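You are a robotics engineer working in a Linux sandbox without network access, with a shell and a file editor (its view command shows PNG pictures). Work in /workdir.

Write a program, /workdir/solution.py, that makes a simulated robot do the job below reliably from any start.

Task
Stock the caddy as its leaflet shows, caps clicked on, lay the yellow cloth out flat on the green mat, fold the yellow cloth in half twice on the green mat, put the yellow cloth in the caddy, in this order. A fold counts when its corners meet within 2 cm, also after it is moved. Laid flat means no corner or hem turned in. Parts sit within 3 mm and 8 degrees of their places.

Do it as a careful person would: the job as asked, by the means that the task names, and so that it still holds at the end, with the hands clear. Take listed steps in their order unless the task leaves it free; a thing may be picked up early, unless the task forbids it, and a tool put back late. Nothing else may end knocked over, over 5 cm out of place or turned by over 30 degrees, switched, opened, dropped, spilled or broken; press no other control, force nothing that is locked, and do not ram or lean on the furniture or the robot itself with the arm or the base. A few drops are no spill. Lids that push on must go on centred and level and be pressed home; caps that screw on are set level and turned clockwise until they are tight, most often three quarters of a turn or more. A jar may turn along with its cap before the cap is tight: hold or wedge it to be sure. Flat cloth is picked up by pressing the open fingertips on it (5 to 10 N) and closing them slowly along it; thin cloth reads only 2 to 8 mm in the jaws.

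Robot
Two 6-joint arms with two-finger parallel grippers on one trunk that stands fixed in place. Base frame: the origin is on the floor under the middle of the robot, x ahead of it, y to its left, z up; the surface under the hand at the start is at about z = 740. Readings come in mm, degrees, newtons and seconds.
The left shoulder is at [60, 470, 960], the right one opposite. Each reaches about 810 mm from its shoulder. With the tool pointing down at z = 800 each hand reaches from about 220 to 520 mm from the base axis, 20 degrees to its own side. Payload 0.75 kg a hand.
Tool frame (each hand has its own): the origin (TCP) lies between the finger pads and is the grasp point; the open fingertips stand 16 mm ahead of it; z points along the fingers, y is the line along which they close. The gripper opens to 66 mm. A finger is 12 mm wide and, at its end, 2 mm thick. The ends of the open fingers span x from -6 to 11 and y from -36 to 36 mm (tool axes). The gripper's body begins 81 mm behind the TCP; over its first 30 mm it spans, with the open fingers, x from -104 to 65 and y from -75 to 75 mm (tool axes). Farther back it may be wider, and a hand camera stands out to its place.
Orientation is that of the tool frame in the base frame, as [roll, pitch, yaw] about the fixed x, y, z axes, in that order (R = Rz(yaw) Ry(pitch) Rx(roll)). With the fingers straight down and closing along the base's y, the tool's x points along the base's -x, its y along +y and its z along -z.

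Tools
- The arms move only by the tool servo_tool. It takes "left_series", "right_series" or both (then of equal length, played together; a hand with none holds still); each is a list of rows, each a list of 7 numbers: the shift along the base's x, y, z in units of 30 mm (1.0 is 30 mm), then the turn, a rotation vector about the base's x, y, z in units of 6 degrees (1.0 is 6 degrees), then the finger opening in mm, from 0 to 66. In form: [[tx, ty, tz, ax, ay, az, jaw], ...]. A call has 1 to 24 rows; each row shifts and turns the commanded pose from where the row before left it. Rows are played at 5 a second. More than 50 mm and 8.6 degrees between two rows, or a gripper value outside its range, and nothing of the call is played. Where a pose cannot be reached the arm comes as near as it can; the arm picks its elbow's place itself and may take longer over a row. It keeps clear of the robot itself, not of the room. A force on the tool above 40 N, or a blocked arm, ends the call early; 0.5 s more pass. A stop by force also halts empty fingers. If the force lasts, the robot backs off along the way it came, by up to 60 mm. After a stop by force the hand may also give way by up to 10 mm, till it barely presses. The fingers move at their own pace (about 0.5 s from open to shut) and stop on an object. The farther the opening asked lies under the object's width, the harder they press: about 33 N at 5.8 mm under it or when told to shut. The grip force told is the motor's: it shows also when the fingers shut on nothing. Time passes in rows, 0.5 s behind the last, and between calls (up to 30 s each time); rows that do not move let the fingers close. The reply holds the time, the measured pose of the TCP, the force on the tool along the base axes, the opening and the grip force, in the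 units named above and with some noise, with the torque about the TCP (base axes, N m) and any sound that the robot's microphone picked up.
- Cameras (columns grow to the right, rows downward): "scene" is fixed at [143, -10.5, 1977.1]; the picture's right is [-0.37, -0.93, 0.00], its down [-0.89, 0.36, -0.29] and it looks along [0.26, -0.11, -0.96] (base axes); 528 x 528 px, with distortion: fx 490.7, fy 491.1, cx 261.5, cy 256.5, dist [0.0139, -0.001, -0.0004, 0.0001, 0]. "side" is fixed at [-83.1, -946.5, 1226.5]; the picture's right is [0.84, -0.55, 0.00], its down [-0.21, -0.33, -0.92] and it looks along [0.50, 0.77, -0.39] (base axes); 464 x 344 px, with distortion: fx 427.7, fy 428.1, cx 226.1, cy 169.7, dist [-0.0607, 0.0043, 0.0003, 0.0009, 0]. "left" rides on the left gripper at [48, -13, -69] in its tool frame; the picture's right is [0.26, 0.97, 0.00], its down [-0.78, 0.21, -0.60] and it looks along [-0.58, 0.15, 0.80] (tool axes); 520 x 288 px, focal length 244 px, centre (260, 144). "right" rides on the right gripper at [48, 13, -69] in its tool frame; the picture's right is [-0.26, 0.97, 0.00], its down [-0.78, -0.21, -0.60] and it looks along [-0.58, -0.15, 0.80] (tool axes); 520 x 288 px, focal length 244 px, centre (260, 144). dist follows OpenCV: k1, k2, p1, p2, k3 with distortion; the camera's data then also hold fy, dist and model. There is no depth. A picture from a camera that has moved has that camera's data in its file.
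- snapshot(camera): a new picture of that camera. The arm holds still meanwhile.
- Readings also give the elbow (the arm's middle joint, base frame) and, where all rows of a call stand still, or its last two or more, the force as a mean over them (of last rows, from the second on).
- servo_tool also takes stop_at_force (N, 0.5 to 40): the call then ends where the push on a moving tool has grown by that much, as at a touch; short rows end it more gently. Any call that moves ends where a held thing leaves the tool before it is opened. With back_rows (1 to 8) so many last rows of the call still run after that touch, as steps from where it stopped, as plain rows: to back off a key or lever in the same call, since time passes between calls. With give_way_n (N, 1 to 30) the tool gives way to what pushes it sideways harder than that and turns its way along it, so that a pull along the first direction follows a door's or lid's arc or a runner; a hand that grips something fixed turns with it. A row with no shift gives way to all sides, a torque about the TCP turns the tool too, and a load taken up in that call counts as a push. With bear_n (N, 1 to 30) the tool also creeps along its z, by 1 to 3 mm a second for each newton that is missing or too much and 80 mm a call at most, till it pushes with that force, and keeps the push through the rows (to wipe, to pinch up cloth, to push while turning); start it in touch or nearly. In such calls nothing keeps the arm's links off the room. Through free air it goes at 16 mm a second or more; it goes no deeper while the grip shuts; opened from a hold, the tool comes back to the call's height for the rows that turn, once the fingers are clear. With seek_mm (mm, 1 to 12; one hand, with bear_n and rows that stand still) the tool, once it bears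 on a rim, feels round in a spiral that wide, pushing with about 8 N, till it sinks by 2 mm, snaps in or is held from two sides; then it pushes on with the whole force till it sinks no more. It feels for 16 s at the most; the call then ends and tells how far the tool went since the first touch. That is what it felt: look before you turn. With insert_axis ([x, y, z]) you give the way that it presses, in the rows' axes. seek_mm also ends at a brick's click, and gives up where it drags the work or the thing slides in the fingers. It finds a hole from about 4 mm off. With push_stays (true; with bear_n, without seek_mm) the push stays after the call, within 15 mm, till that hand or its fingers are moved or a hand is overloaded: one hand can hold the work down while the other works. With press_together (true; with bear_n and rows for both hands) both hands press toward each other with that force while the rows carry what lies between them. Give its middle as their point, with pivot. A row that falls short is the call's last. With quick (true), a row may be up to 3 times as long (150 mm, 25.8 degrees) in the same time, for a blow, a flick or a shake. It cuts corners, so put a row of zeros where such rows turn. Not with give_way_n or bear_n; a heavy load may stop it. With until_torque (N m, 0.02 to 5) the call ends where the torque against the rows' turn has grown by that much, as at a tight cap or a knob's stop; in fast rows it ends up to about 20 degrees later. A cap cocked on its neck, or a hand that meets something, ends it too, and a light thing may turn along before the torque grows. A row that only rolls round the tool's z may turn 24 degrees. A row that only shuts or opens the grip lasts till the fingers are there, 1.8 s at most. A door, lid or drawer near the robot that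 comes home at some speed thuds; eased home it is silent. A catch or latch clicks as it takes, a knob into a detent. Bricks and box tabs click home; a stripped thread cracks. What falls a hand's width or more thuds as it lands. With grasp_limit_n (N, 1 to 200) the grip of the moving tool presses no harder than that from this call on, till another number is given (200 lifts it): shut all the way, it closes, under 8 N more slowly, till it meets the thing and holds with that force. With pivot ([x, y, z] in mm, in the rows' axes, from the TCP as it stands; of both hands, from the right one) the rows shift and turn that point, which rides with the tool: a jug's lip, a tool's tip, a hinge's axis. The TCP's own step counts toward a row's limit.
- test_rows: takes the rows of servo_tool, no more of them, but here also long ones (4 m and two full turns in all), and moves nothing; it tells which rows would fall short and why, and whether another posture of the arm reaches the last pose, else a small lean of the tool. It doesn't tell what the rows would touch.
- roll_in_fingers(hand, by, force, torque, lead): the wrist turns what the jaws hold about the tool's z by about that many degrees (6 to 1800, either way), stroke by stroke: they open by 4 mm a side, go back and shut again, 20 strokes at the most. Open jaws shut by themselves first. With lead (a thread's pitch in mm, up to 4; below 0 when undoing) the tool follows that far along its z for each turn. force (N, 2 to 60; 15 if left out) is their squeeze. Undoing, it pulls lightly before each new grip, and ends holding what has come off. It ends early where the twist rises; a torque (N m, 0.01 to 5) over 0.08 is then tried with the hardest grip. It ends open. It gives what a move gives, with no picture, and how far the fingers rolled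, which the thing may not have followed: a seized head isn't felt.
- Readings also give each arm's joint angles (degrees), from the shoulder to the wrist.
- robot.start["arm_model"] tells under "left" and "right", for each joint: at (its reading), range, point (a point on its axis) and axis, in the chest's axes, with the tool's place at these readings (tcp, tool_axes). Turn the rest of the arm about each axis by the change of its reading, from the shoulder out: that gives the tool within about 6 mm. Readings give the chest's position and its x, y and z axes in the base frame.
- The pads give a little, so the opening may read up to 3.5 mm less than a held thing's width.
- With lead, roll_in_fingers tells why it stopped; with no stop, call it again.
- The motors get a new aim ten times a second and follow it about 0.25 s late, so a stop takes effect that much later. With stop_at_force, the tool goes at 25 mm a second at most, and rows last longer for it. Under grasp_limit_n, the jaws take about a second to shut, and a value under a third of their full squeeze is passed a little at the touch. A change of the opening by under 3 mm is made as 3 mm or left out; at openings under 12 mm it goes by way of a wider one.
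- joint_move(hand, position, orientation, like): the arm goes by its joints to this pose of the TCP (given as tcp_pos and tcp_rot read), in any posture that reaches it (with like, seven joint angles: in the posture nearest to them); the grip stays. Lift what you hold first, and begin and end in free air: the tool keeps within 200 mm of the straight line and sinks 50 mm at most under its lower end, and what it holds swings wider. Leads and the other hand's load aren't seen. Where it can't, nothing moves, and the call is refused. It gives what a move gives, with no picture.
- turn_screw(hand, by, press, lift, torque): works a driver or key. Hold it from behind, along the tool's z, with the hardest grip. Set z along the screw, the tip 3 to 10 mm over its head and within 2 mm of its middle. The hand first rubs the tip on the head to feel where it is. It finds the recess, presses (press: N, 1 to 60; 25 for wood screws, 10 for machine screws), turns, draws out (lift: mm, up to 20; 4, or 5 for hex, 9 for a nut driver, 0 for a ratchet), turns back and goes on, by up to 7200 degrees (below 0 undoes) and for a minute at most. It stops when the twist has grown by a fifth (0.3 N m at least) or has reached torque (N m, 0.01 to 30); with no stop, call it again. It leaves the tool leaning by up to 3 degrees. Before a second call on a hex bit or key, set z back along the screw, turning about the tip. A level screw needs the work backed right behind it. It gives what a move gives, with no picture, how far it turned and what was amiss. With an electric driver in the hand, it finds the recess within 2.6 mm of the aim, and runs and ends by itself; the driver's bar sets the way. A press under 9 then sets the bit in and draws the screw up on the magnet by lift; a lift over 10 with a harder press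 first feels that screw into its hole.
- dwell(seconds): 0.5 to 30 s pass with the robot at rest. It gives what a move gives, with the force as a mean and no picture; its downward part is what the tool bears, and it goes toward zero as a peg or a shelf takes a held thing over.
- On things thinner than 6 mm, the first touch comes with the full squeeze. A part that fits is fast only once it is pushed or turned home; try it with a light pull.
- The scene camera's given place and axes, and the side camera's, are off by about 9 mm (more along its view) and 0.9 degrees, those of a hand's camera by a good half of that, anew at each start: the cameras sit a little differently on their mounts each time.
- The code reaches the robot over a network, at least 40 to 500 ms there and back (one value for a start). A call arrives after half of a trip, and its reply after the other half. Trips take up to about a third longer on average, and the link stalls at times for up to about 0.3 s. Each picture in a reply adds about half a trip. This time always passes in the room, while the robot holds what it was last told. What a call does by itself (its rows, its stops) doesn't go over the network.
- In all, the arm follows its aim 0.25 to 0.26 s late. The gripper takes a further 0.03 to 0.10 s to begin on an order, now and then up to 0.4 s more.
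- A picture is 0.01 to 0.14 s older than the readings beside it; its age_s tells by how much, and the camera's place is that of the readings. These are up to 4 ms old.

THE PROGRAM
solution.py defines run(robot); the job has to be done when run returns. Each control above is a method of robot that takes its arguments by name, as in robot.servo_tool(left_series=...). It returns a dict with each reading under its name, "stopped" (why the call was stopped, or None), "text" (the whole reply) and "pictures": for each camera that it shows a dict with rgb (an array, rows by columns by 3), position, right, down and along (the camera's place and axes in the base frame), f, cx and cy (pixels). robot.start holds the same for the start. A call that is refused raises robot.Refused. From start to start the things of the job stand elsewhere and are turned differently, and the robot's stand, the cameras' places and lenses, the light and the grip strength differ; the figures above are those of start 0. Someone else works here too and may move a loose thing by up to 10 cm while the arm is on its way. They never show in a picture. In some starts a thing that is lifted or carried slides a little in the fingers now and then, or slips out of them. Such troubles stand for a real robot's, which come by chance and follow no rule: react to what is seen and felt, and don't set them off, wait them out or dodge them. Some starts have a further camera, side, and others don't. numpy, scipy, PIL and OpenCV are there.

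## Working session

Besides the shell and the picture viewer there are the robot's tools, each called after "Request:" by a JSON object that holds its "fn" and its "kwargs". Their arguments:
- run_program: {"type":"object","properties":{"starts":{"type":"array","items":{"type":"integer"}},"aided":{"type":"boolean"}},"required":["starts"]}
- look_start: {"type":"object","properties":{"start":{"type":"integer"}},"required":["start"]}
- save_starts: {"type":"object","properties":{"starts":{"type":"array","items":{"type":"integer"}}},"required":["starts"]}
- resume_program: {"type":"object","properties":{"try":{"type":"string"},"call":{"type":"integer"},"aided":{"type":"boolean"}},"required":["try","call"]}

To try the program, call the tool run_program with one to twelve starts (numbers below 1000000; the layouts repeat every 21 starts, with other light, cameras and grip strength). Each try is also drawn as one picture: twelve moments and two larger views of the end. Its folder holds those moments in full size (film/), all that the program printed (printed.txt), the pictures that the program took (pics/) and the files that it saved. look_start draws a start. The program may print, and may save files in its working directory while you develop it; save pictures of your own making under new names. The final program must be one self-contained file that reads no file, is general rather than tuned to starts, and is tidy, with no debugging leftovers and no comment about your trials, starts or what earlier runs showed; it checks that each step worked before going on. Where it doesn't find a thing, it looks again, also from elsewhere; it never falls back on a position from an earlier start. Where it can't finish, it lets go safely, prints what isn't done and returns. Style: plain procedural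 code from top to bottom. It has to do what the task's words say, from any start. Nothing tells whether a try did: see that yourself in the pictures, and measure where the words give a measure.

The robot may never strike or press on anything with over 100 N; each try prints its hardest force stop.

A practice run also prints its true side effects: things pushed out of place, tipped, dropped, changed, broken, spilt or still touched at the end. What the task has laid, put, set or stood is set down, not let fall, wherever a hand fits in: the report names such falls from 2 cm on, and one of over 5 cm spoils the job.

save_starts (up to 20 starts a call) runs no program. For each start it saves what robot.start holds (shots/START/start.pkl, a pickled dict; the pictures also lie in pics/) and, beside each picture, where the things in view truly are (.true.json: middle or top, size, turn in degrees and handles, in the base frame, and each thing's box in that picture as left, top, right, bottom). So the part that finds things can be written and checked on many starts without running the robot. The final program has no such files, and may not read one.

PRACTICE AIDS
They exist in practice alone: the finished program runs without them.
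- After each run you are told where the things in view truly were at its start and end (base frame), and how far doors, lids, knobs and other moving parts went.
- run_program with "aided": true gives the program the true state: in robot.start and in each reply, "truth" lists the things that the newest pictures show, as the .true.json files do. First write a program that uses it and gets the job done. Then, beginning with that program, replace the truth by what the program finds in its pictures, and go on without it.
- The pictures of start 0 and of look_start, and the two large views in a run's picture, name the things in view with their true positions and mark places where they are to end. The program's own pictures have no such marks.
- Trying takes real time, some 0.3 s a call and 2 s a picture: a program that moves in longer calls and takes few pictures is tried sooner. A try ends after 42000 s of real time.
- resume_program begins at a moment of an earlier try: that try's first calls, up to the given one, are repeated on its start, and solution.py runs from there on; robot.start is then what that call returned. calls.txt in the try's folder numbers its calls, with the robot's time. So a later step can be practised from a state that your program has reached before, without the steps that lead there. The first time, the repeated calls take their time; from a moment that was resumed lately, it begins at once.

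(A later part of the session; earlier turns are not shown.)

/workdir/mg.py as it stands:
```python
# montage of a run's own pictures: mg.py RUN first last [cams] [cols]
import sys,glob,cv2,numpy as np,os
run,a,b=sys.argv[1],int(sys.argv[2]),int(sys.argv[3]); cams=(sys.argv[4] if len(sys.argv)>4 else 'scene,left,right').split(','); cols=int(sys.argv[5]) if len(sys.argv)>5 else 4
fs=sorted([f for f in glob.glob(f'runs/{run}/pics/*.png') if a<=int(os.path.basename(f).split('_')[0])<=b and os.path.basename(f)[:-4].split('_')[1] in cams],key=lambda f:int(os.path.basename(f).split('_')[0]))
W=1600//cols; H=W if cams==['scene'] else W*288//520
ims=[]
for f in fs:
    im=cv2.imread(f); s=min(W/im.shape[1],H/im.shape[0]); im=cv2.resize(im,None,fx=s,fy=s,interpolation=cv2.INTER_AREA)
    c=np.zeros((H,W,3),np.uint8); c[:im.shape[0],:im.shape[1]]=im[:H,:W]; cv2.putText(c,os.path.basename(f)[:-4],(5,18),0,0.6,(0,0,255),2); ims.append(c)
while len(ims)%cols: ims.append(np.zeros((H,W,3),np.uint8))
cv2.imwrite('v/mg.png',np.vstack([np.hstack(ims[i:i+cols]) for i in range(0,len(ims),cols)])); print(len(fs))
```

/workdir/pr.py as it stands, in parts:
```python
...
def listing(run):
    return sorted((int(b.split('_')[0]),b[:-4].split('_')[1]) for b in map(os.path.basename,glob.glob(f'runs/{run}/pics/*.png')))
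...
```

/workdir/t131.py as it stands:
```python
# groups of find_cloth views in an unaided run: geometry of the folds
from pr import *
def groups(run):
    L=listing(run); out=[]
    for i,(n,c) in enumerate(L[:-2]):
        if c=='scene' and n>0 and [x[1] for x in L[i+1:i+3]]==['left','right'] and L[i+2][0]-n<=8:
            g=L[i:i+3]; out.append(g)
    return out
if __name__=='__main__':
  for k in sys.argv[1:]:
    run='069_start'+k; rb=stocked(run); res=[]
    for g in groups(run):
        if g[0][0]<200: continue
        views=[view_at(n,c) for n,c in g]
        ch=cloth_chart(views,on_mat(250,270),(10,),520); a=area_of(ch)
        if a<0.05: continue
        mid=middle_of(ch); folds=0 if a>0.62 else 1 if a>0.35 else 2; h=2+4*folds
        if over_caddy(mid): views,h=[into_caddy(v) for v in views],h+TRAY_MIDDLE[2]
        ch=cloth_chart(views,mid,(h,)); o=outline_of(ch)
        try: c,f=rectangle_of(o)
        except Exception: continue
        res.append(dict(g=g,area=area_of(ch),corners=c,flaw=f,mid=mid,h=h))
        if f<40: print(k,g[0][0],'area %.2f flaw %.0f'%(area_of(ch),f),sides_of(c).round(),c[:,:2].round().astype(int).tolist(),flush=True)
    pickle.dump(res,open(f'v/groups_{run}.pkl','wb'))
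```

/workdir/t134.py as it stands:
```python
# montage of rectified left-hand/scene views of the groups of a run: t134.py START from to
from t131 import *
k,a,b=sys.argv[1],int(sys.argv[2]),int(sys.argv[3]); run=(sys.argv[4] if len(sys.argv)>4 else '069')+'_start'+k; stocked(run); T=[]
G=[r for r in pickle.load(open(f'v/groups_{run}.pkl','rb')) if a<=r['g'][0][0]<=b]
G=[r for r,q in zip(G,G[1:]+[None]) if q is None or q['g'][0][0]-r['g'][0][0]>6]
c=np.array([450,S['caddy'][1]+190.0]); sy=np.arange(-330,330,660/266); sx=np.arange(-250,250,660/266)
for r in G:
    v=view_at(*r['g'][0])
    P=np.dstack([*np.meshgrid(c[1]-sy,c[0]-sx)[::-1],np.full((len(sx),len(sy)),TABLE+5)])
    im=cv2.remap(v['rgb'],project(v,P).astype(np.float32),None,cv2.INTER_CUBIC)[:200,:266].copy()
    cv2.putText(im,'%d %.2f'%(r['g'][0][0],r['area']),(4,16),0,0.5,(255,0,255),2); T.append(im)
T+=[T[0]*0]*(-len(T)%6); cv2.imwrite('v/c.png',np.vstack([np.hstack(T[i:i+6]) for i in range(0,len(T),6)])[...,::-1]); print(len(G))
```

View /workdir/v/c1.png

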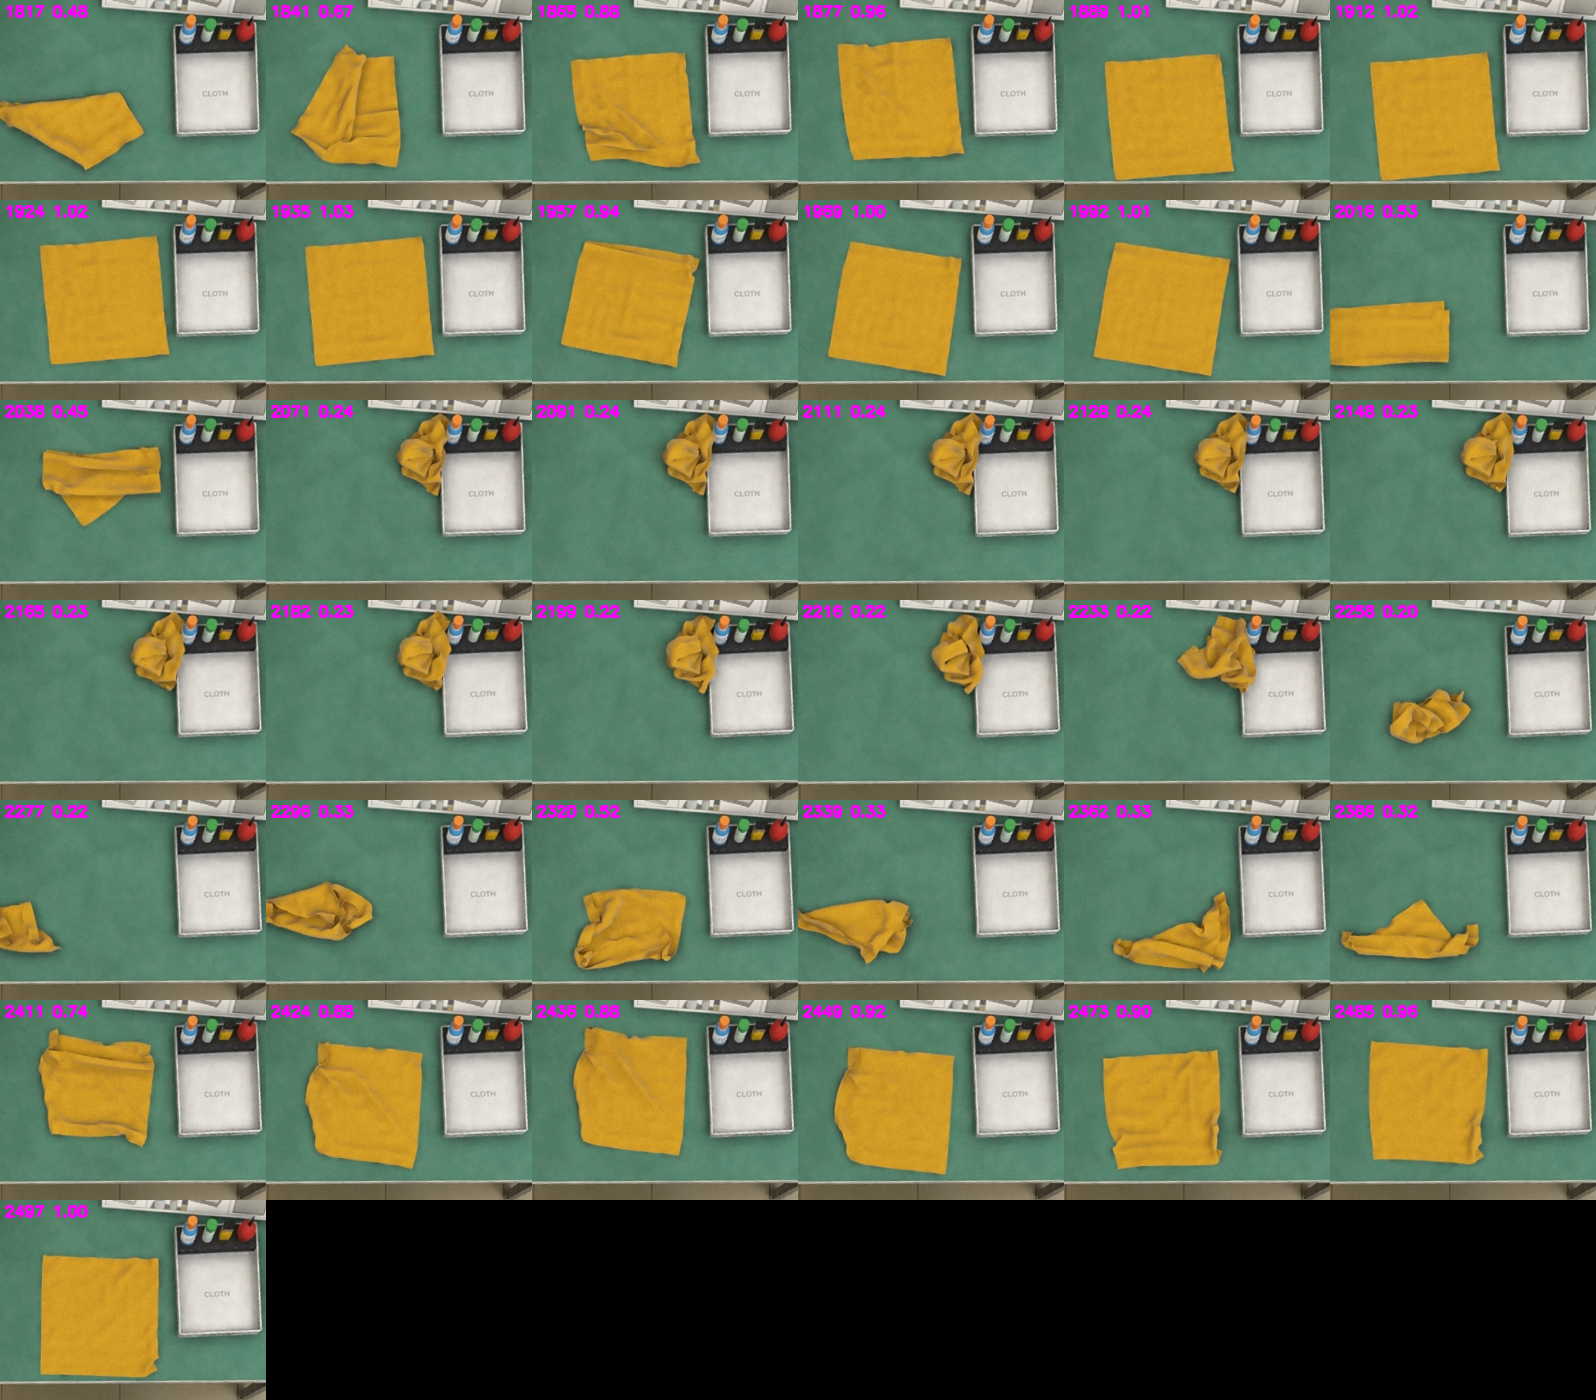

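View /workdir/v/c2.png

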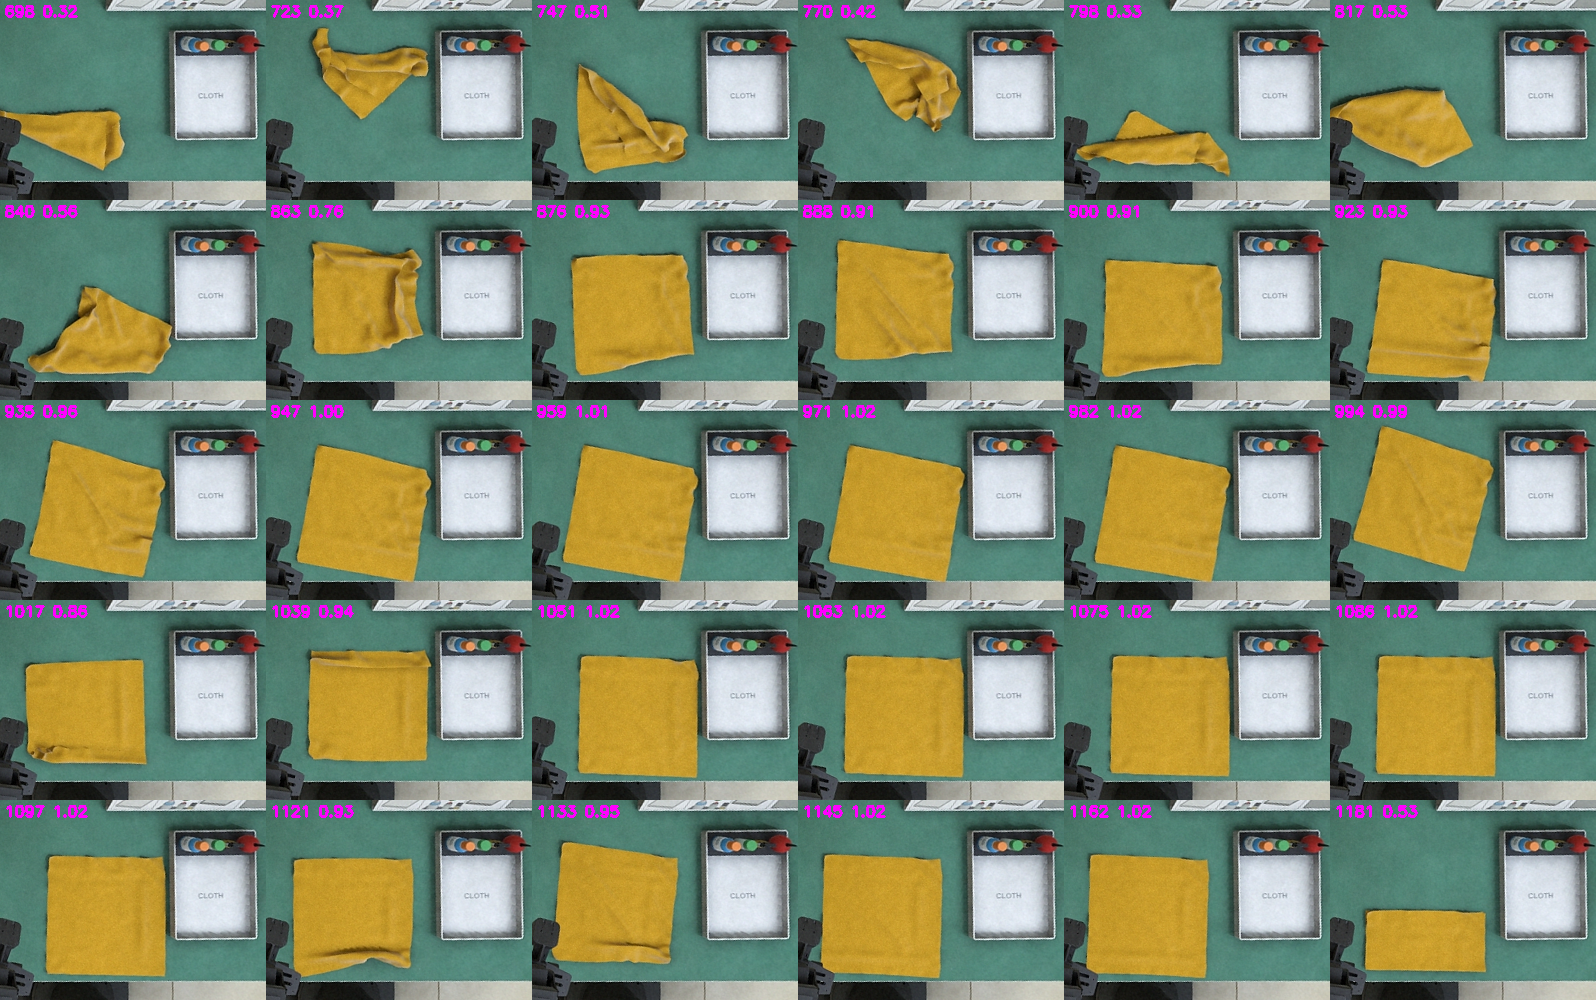

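```bash
cd /workdir && cat > t135.py <<'EOF'
# calls between two picture numbers
from pr import listing
import sys
run=sys.argv[1]; L=[l for l in listing(run) if l[0]>0]; C=[l.split() for l in open(f'runs/{run}/calls.txt')]
k=0; t0=0; out=[]; n=0
for c in C:
    t=float(c[1])
    if c[3]=='snapshot': n=L[k][0]; s='[%d %s]'%L[k]; k+=1
    else: s='%s:%.1f'%(c[0],t-t0)+('' if c[3]=='servo_tool' else c[3])
    t0=t
    if int(sys.argv[2])<=n<=int(sys.argv[3]): out.append(s)
print(' '.join(out))
EOF
python3 t135.py 069_start132 1118 1185; echo; python3 t135.py 069_start132 2016 2130; python3 mg.py 069_start132 2038 2095 left,right 4
```

```text
[1118 scene] 1075:3.1 [1120 left] [1121 right] 1078:2.9 [1123 left] [1124 right] 1081:1.9 1082:0.9 1083:0.8 1084:1.3 1085:10.7 1086:1.0 1087:3.9 1088:0.9 1089:0.8 1090:5.5 1091:0.9 1092:1.2 1093:1.5 1094:1.4 1095:3.1 [1140 scene] 1097:3.2 [1142 left] [1143 right] 1100:3.7 [1145 left] [1146 right] 1103:1.8 1104:1.2 1105:0.8 1106:1.3 1107:5.4 1108:1.1 1109:4.5 1110:0.8 1111:0.9 1112:2.0 1113:2.4 1114:2.1 1115:1.1 1116:1.4 1117:3.3 1118:0.8 [1163 scene] 1120:3.1 [1165 left] [1166 right] 1123:1.3 [1168 left] [1169 right] 1126:2.8 1127:3.0 1128:1.4 1129:0.9 1130:0.8 1131:1.3 1132:4.9 1133:1.0 1134:1.7 1135:1.0 1136:1.5 1137:2.4 1138:0.9 [1183 scene] 1140:3.4 [1185 left]

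[2016 scene] 1973:3.5 [2018 left] [2019 right] 1976:3.0 [2021 left] [2022 right] 1979:2.0 1980:1.1 1981:1.5 1982:1.8 1983:2.8 1984:2.9 1985:4.2 1986:0.9 1987:0.8 1988:5.5 1989:0.8 1990:1.3 1991:1.7 1992:1.5 1993:3.1 [2038 scene] 1995:3.2 [2040 left] [2041 right] 1998:3.0 [2043 left] [2044 right] 2001:2.1 2002:1.0 2003:1.0 2004:1.5 2005:5.5 2006:1.0 2007:3.9 2008:0.8 2009:0.9 2010:0.8 2011:0.9 2012:0.8 2013:0.9 2014:0.8 2015:0.9 2016:1.0 2017:0.8 2018:0.9 2019:0.8 2020:2.4 2021:2.2 2022:1.9 2023:1.1 2024:1.4 2025:3.3 2026:0.8 [2071 scene] 2028:3.2 [2073 left] [2074 right] 2031:1.1 [2076 left] [2077 right] 2034:2.9 2035:2.8 2036:1.5 2037:1.0 2038:0.8 2039:1.3 2040:5.1 2041:1.0 2042:1.6 2043:1.1 2044:1.4 2045:2.6 2046:0.8 [2091 scene] 2048:3.1 [2093 left] [2094 right] 2051:1.1 [2096 left] [2097 right] 2054:2.9 2055:2.9 2056:1.4 2057:0.9 2058:0.8 2059:1.3 2060:5.1 2061:1.0 2062:1.7 2063:1.0 2064:1.5 2065:2.4 2066:0.9 [2111 scene] 2068:3.2 [2113 left] [2114 right] 2071:2.9 2072:2.8 2073:1.5 2074:0.8 2075:0.9 2076:1.2 2077:4.7 2078:1.0 2079:1.7 2080:1.0 2081:1.5 2082:2.4 2083:0.9 [2128 scene] 2085:3.1 [2130 left]
10
```

View /workdir/v/mg.png

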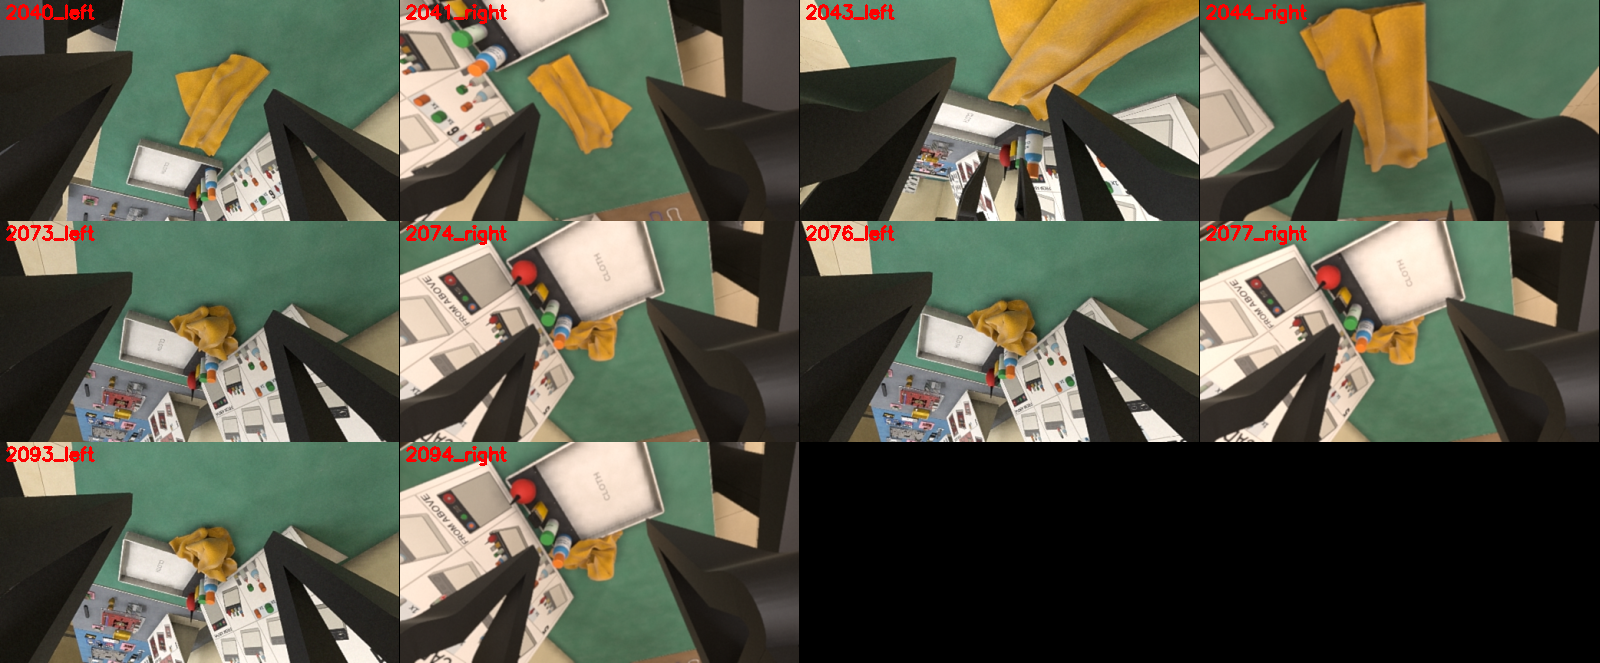

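```bash
cd /workdir && python3 - <<'EOF'
import glob,re
n=0
for f in sorted(glob.glob('runs/06[278]*/dbg.txt')+glob.glob('runs/054*/dbg.txt')):
    L=open(f).read().split('\n'); n+=sum('  grips' in l for l in L)
    for i,l in enumerate(L):
        if 'fold: dropped' in l:
            j=max(k for k in range(i) if '  grips' in L[k])
            seg=[re.sub(r'^\[\d+ \d+s\] ','',m) for m in L[j+1:i+1]]
            seg=[re.sub(r'; the commanded.*|, approached.*','',m)[:90] for m in seg if not m.startswith(('lost','pinch'))]
            nxt=next((m for m in L[i:] if ' see ' in m),'')
            print(f[5:-8],' | '.join(seg),nxt[nxt.find('[['):][:100])
print(n)
EOF
```

```text
054_start83 STOP stopped in row 5 (left hand): the held thing left the tool | fold: dropped [0.0, 2.5] [[581, 112, 741], [421, -60, 768], [327, -156, 741], [309, 114, 741]] 0.6 788.0 [66.0, 66.0]
062_start84 STOP stopped in row 4 (left hand): the held thing left the tool | fold: dropped [2.0, 2.5] [[486, 52, 741], [419, -125, 741], [439, -43, 741], [373, 222, 744]] 0.51 785.0 [65.7, 66.0]
062_start87 STOP stopped in row 5 (left hand): the held thing left the tool | fold: dropped [0.0, 4.0] [[408, 165, 753], [417, 121, 748], [408, -53, 748], [416, -50, 741]] 0.28 800.0 [65.7, 65.9]
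062_start89 STOP stopped in row 4 (left hand): the held thing left the tool | fold: dropped [0.0, 2.6] [[467, 158, 744], [278, 98, 751], [393, -82, 758], [493, -132, 757]] 0.58 773.0 [65.9, 65.5]
068_start126 one by one left | stretched 2 267 |   lay -1.0 same  | STOP stopped in row 23 (left hand): the held thing left the tool | fold: dropped [0.0, 3.2] [[398, 74, 744], [329, -189, 775], [507, -207, 783], [594, 19, 741]] 0.7 784.0 [66.0, 66.0]
348
```

```bash
cd /workdir && python3 t134.py 133 200 1400; cp v/c.png v/c1.png; python3 t134.py 128 200 1050; cp v/c.png v/c2.png
```

```text
52
30
```

View /workdir/v/c1.png

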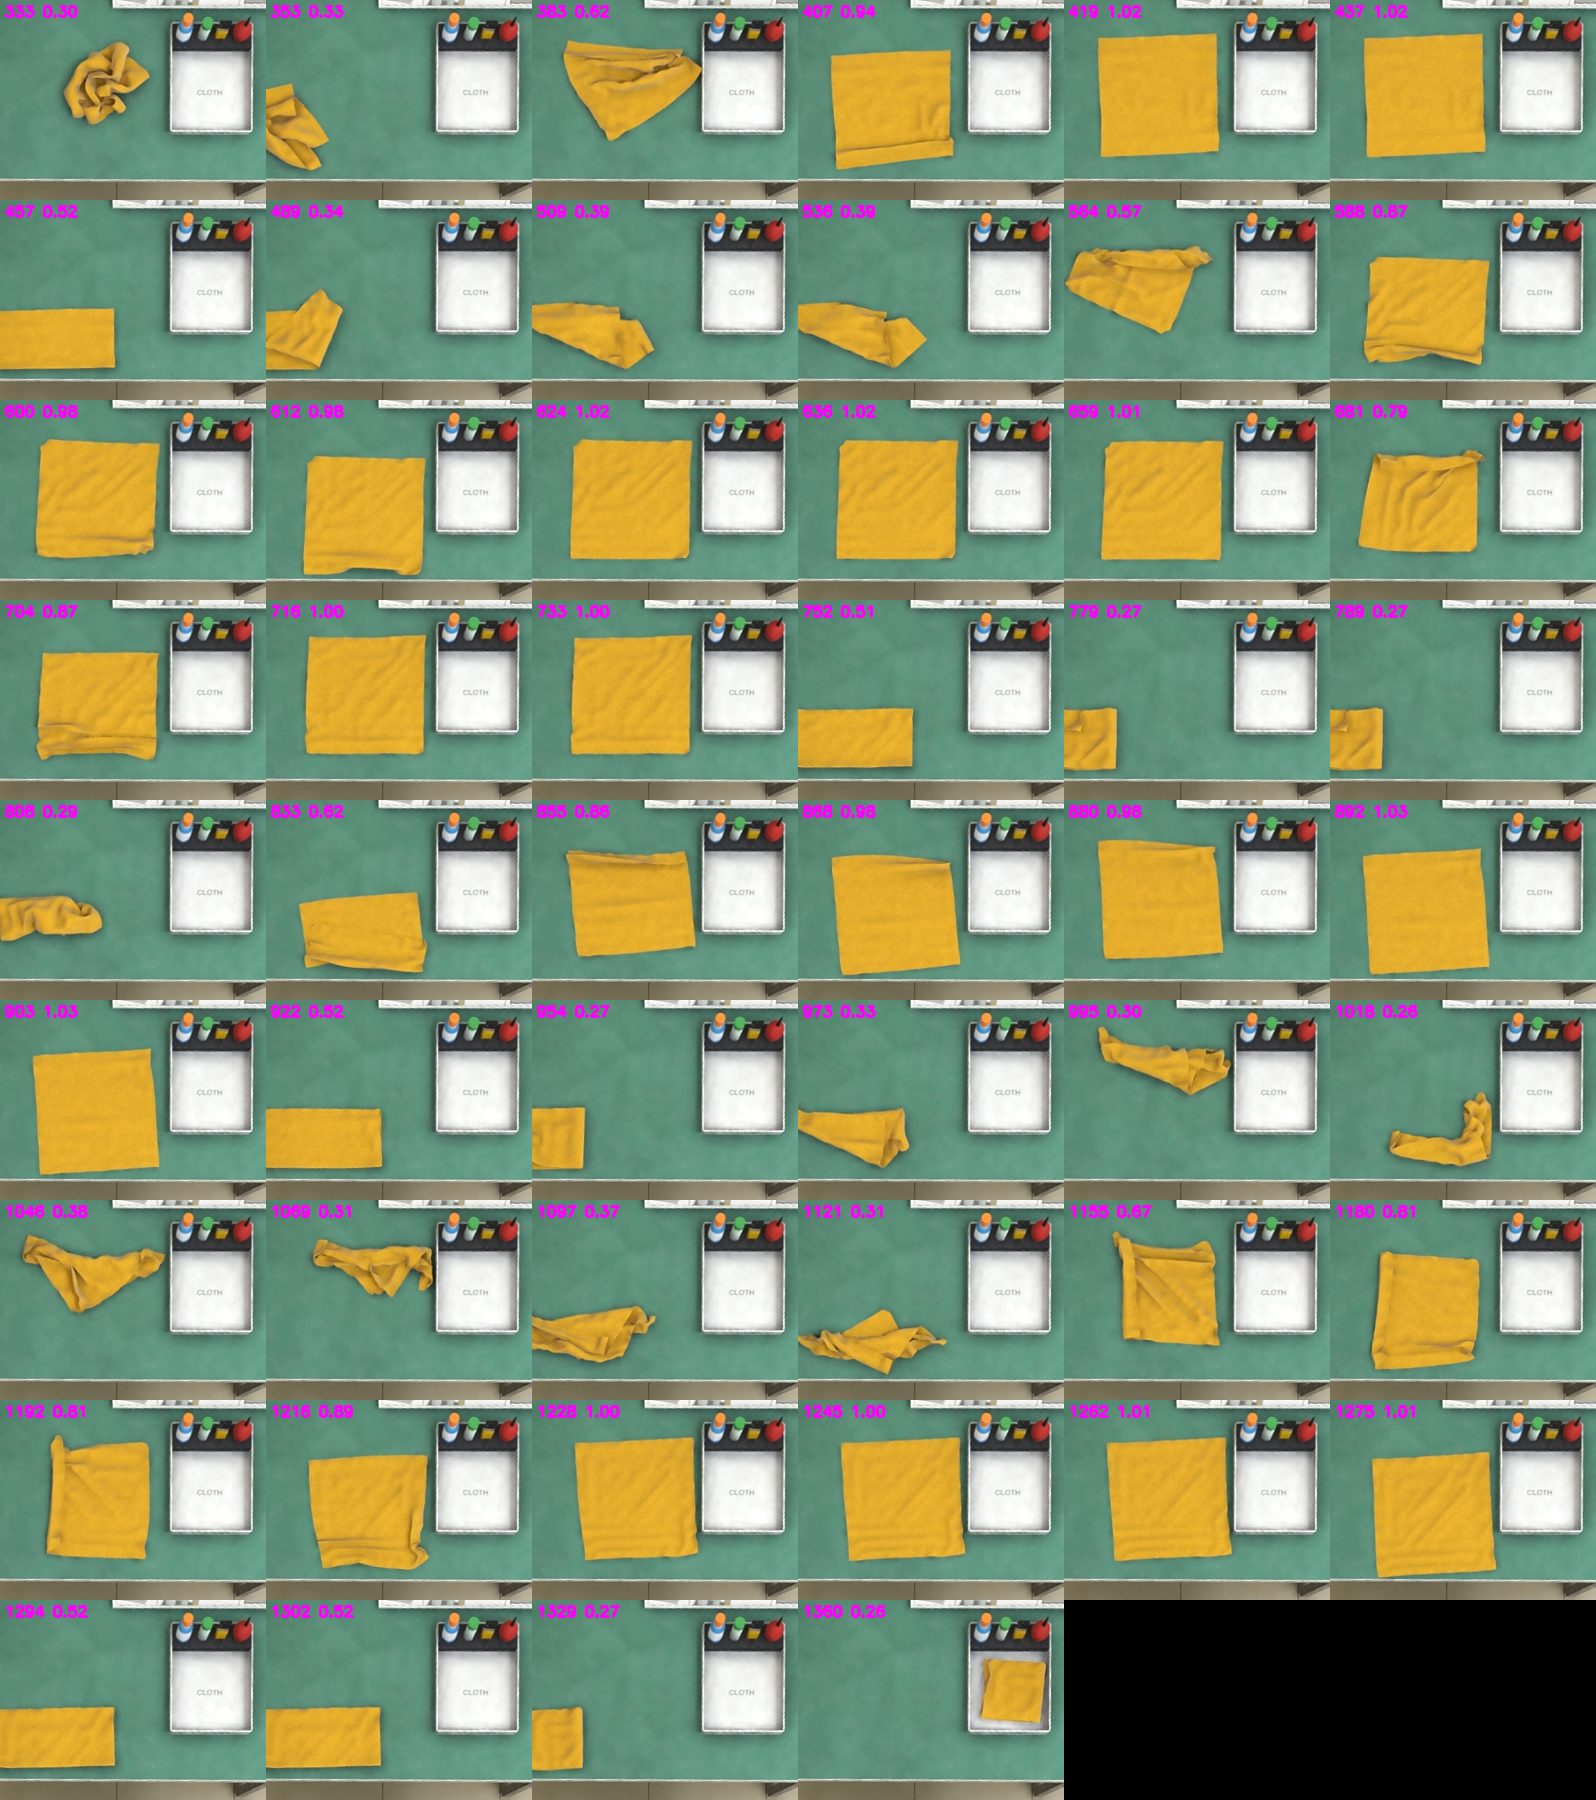

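View /workdir/v/c2.png

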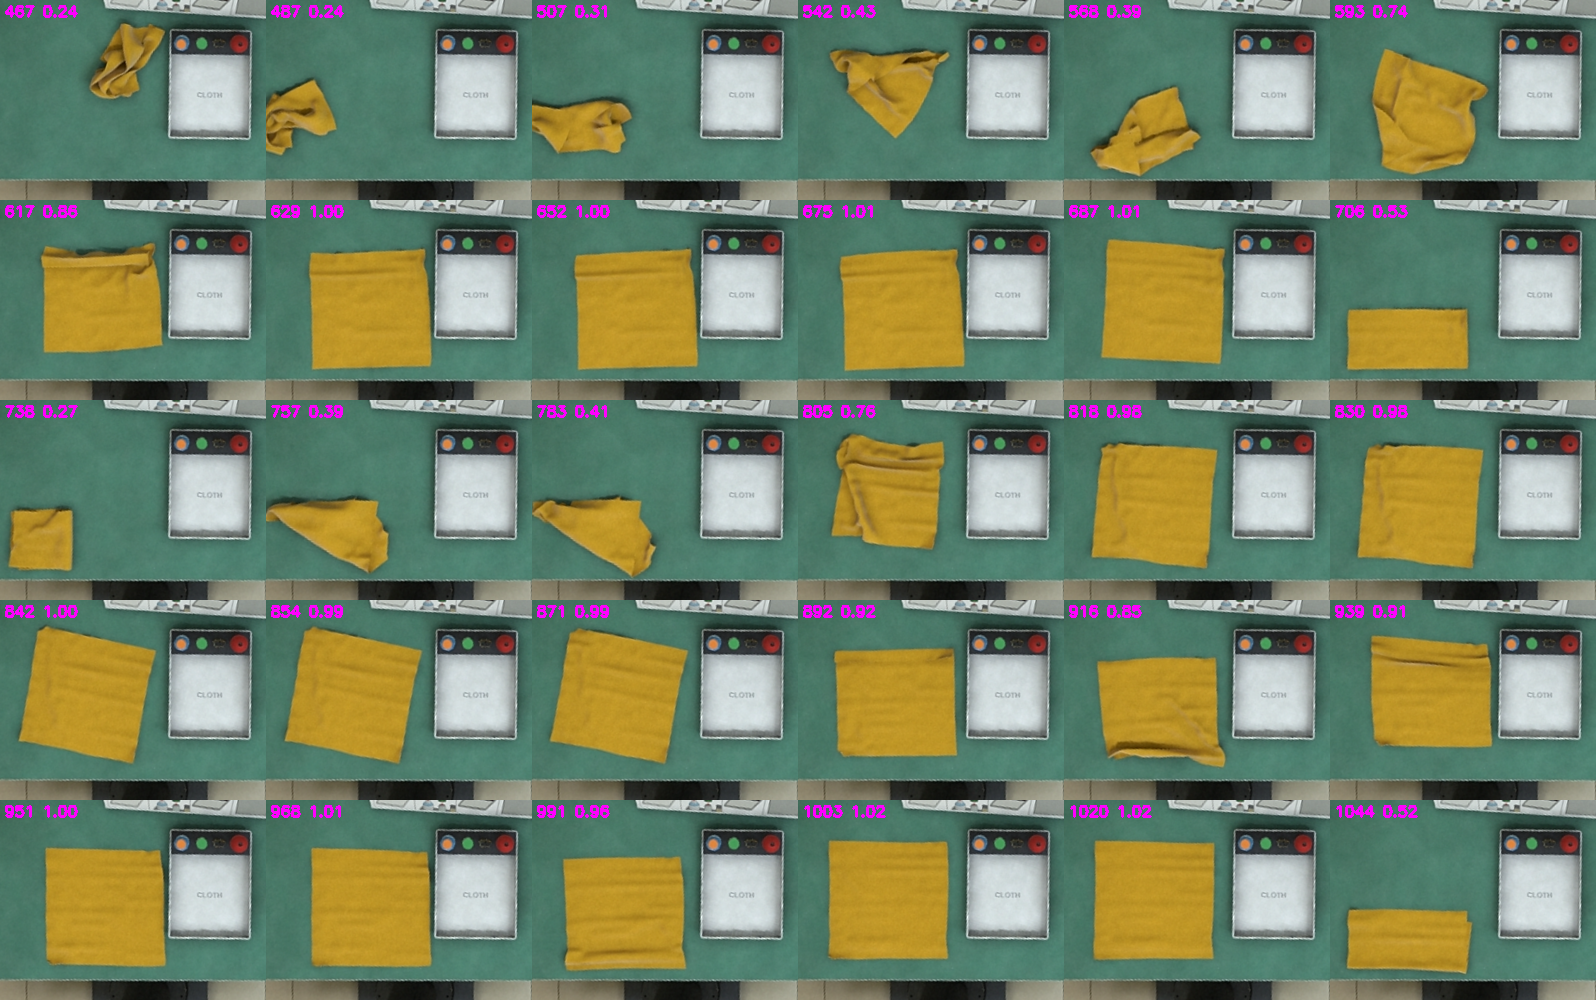

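```bash
cd /workdir && python3 t135.py 069_start128 40 470 | sed 's/ [0-9]*:[0-9.]* / . /g; s/ [0-9]*:[0-9.]* / . /g; s/\( \.\)\+/ ./g' | fold -w 220; python3 mg.py 069_start128 120 400 right 8
```

```text
[40 left] . [43 scene] . [46 right] 38:1.2test_rows . [51 right] . [61 left] . [64 left] [65 right] . [81 left] [82 right] . [90 right] 73:1.3test_rows . [94 right] . [104 left] . [108 left] [109 right] . [120 left] [121
 right] . [129 right] 106:1.3test_rows . [133 right] . [143 left] . [146 left] [147 right] . [161 left] [162 right] . [169 right] 141:1.1test_rows . [173 right] . [182 left] . [186 left] [187 right] . [194 left] . [198 l
eft] [199 right] . [210 left] [211 right] . [214 left] . [217 left] [218 right] . [226 left] . [229 left] [230 right] . [238 left] . [241 left] [242 right] . [250 left] . [253 left] [254 right] . [262 left] . [265 left] 
[266 right] . [277 left] [278 right] . [281 left] . [284 left] [285 right] . [304 right] . [306 right] . [308 right] . [311 left] . [314 scene] . [316 right] 277:1.1test_rows . [320 right] . [329 left] . [332 left] [333 
right] . [340 left] . [343 left] [344 right] . [348 left] [349 right] . [356 left] . [359 left] [360 right] . [372 left] [373 right] . [378 right] 336:1.4test_rows . [383 right] . [387 right] . [389 right] . [391 right] 
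. [394 left] . [397 scene] . [399 right] 356:1.3test_rows . [403 right] . [411 left] . [415 left] [416 right] . [430 right] 386:1.3test_rows . [435 right] . [443 left] . [446 left] . [449 left] [450 right] . [467 scene] 
. [469 left] [470 right] . 425:2.6
33
```

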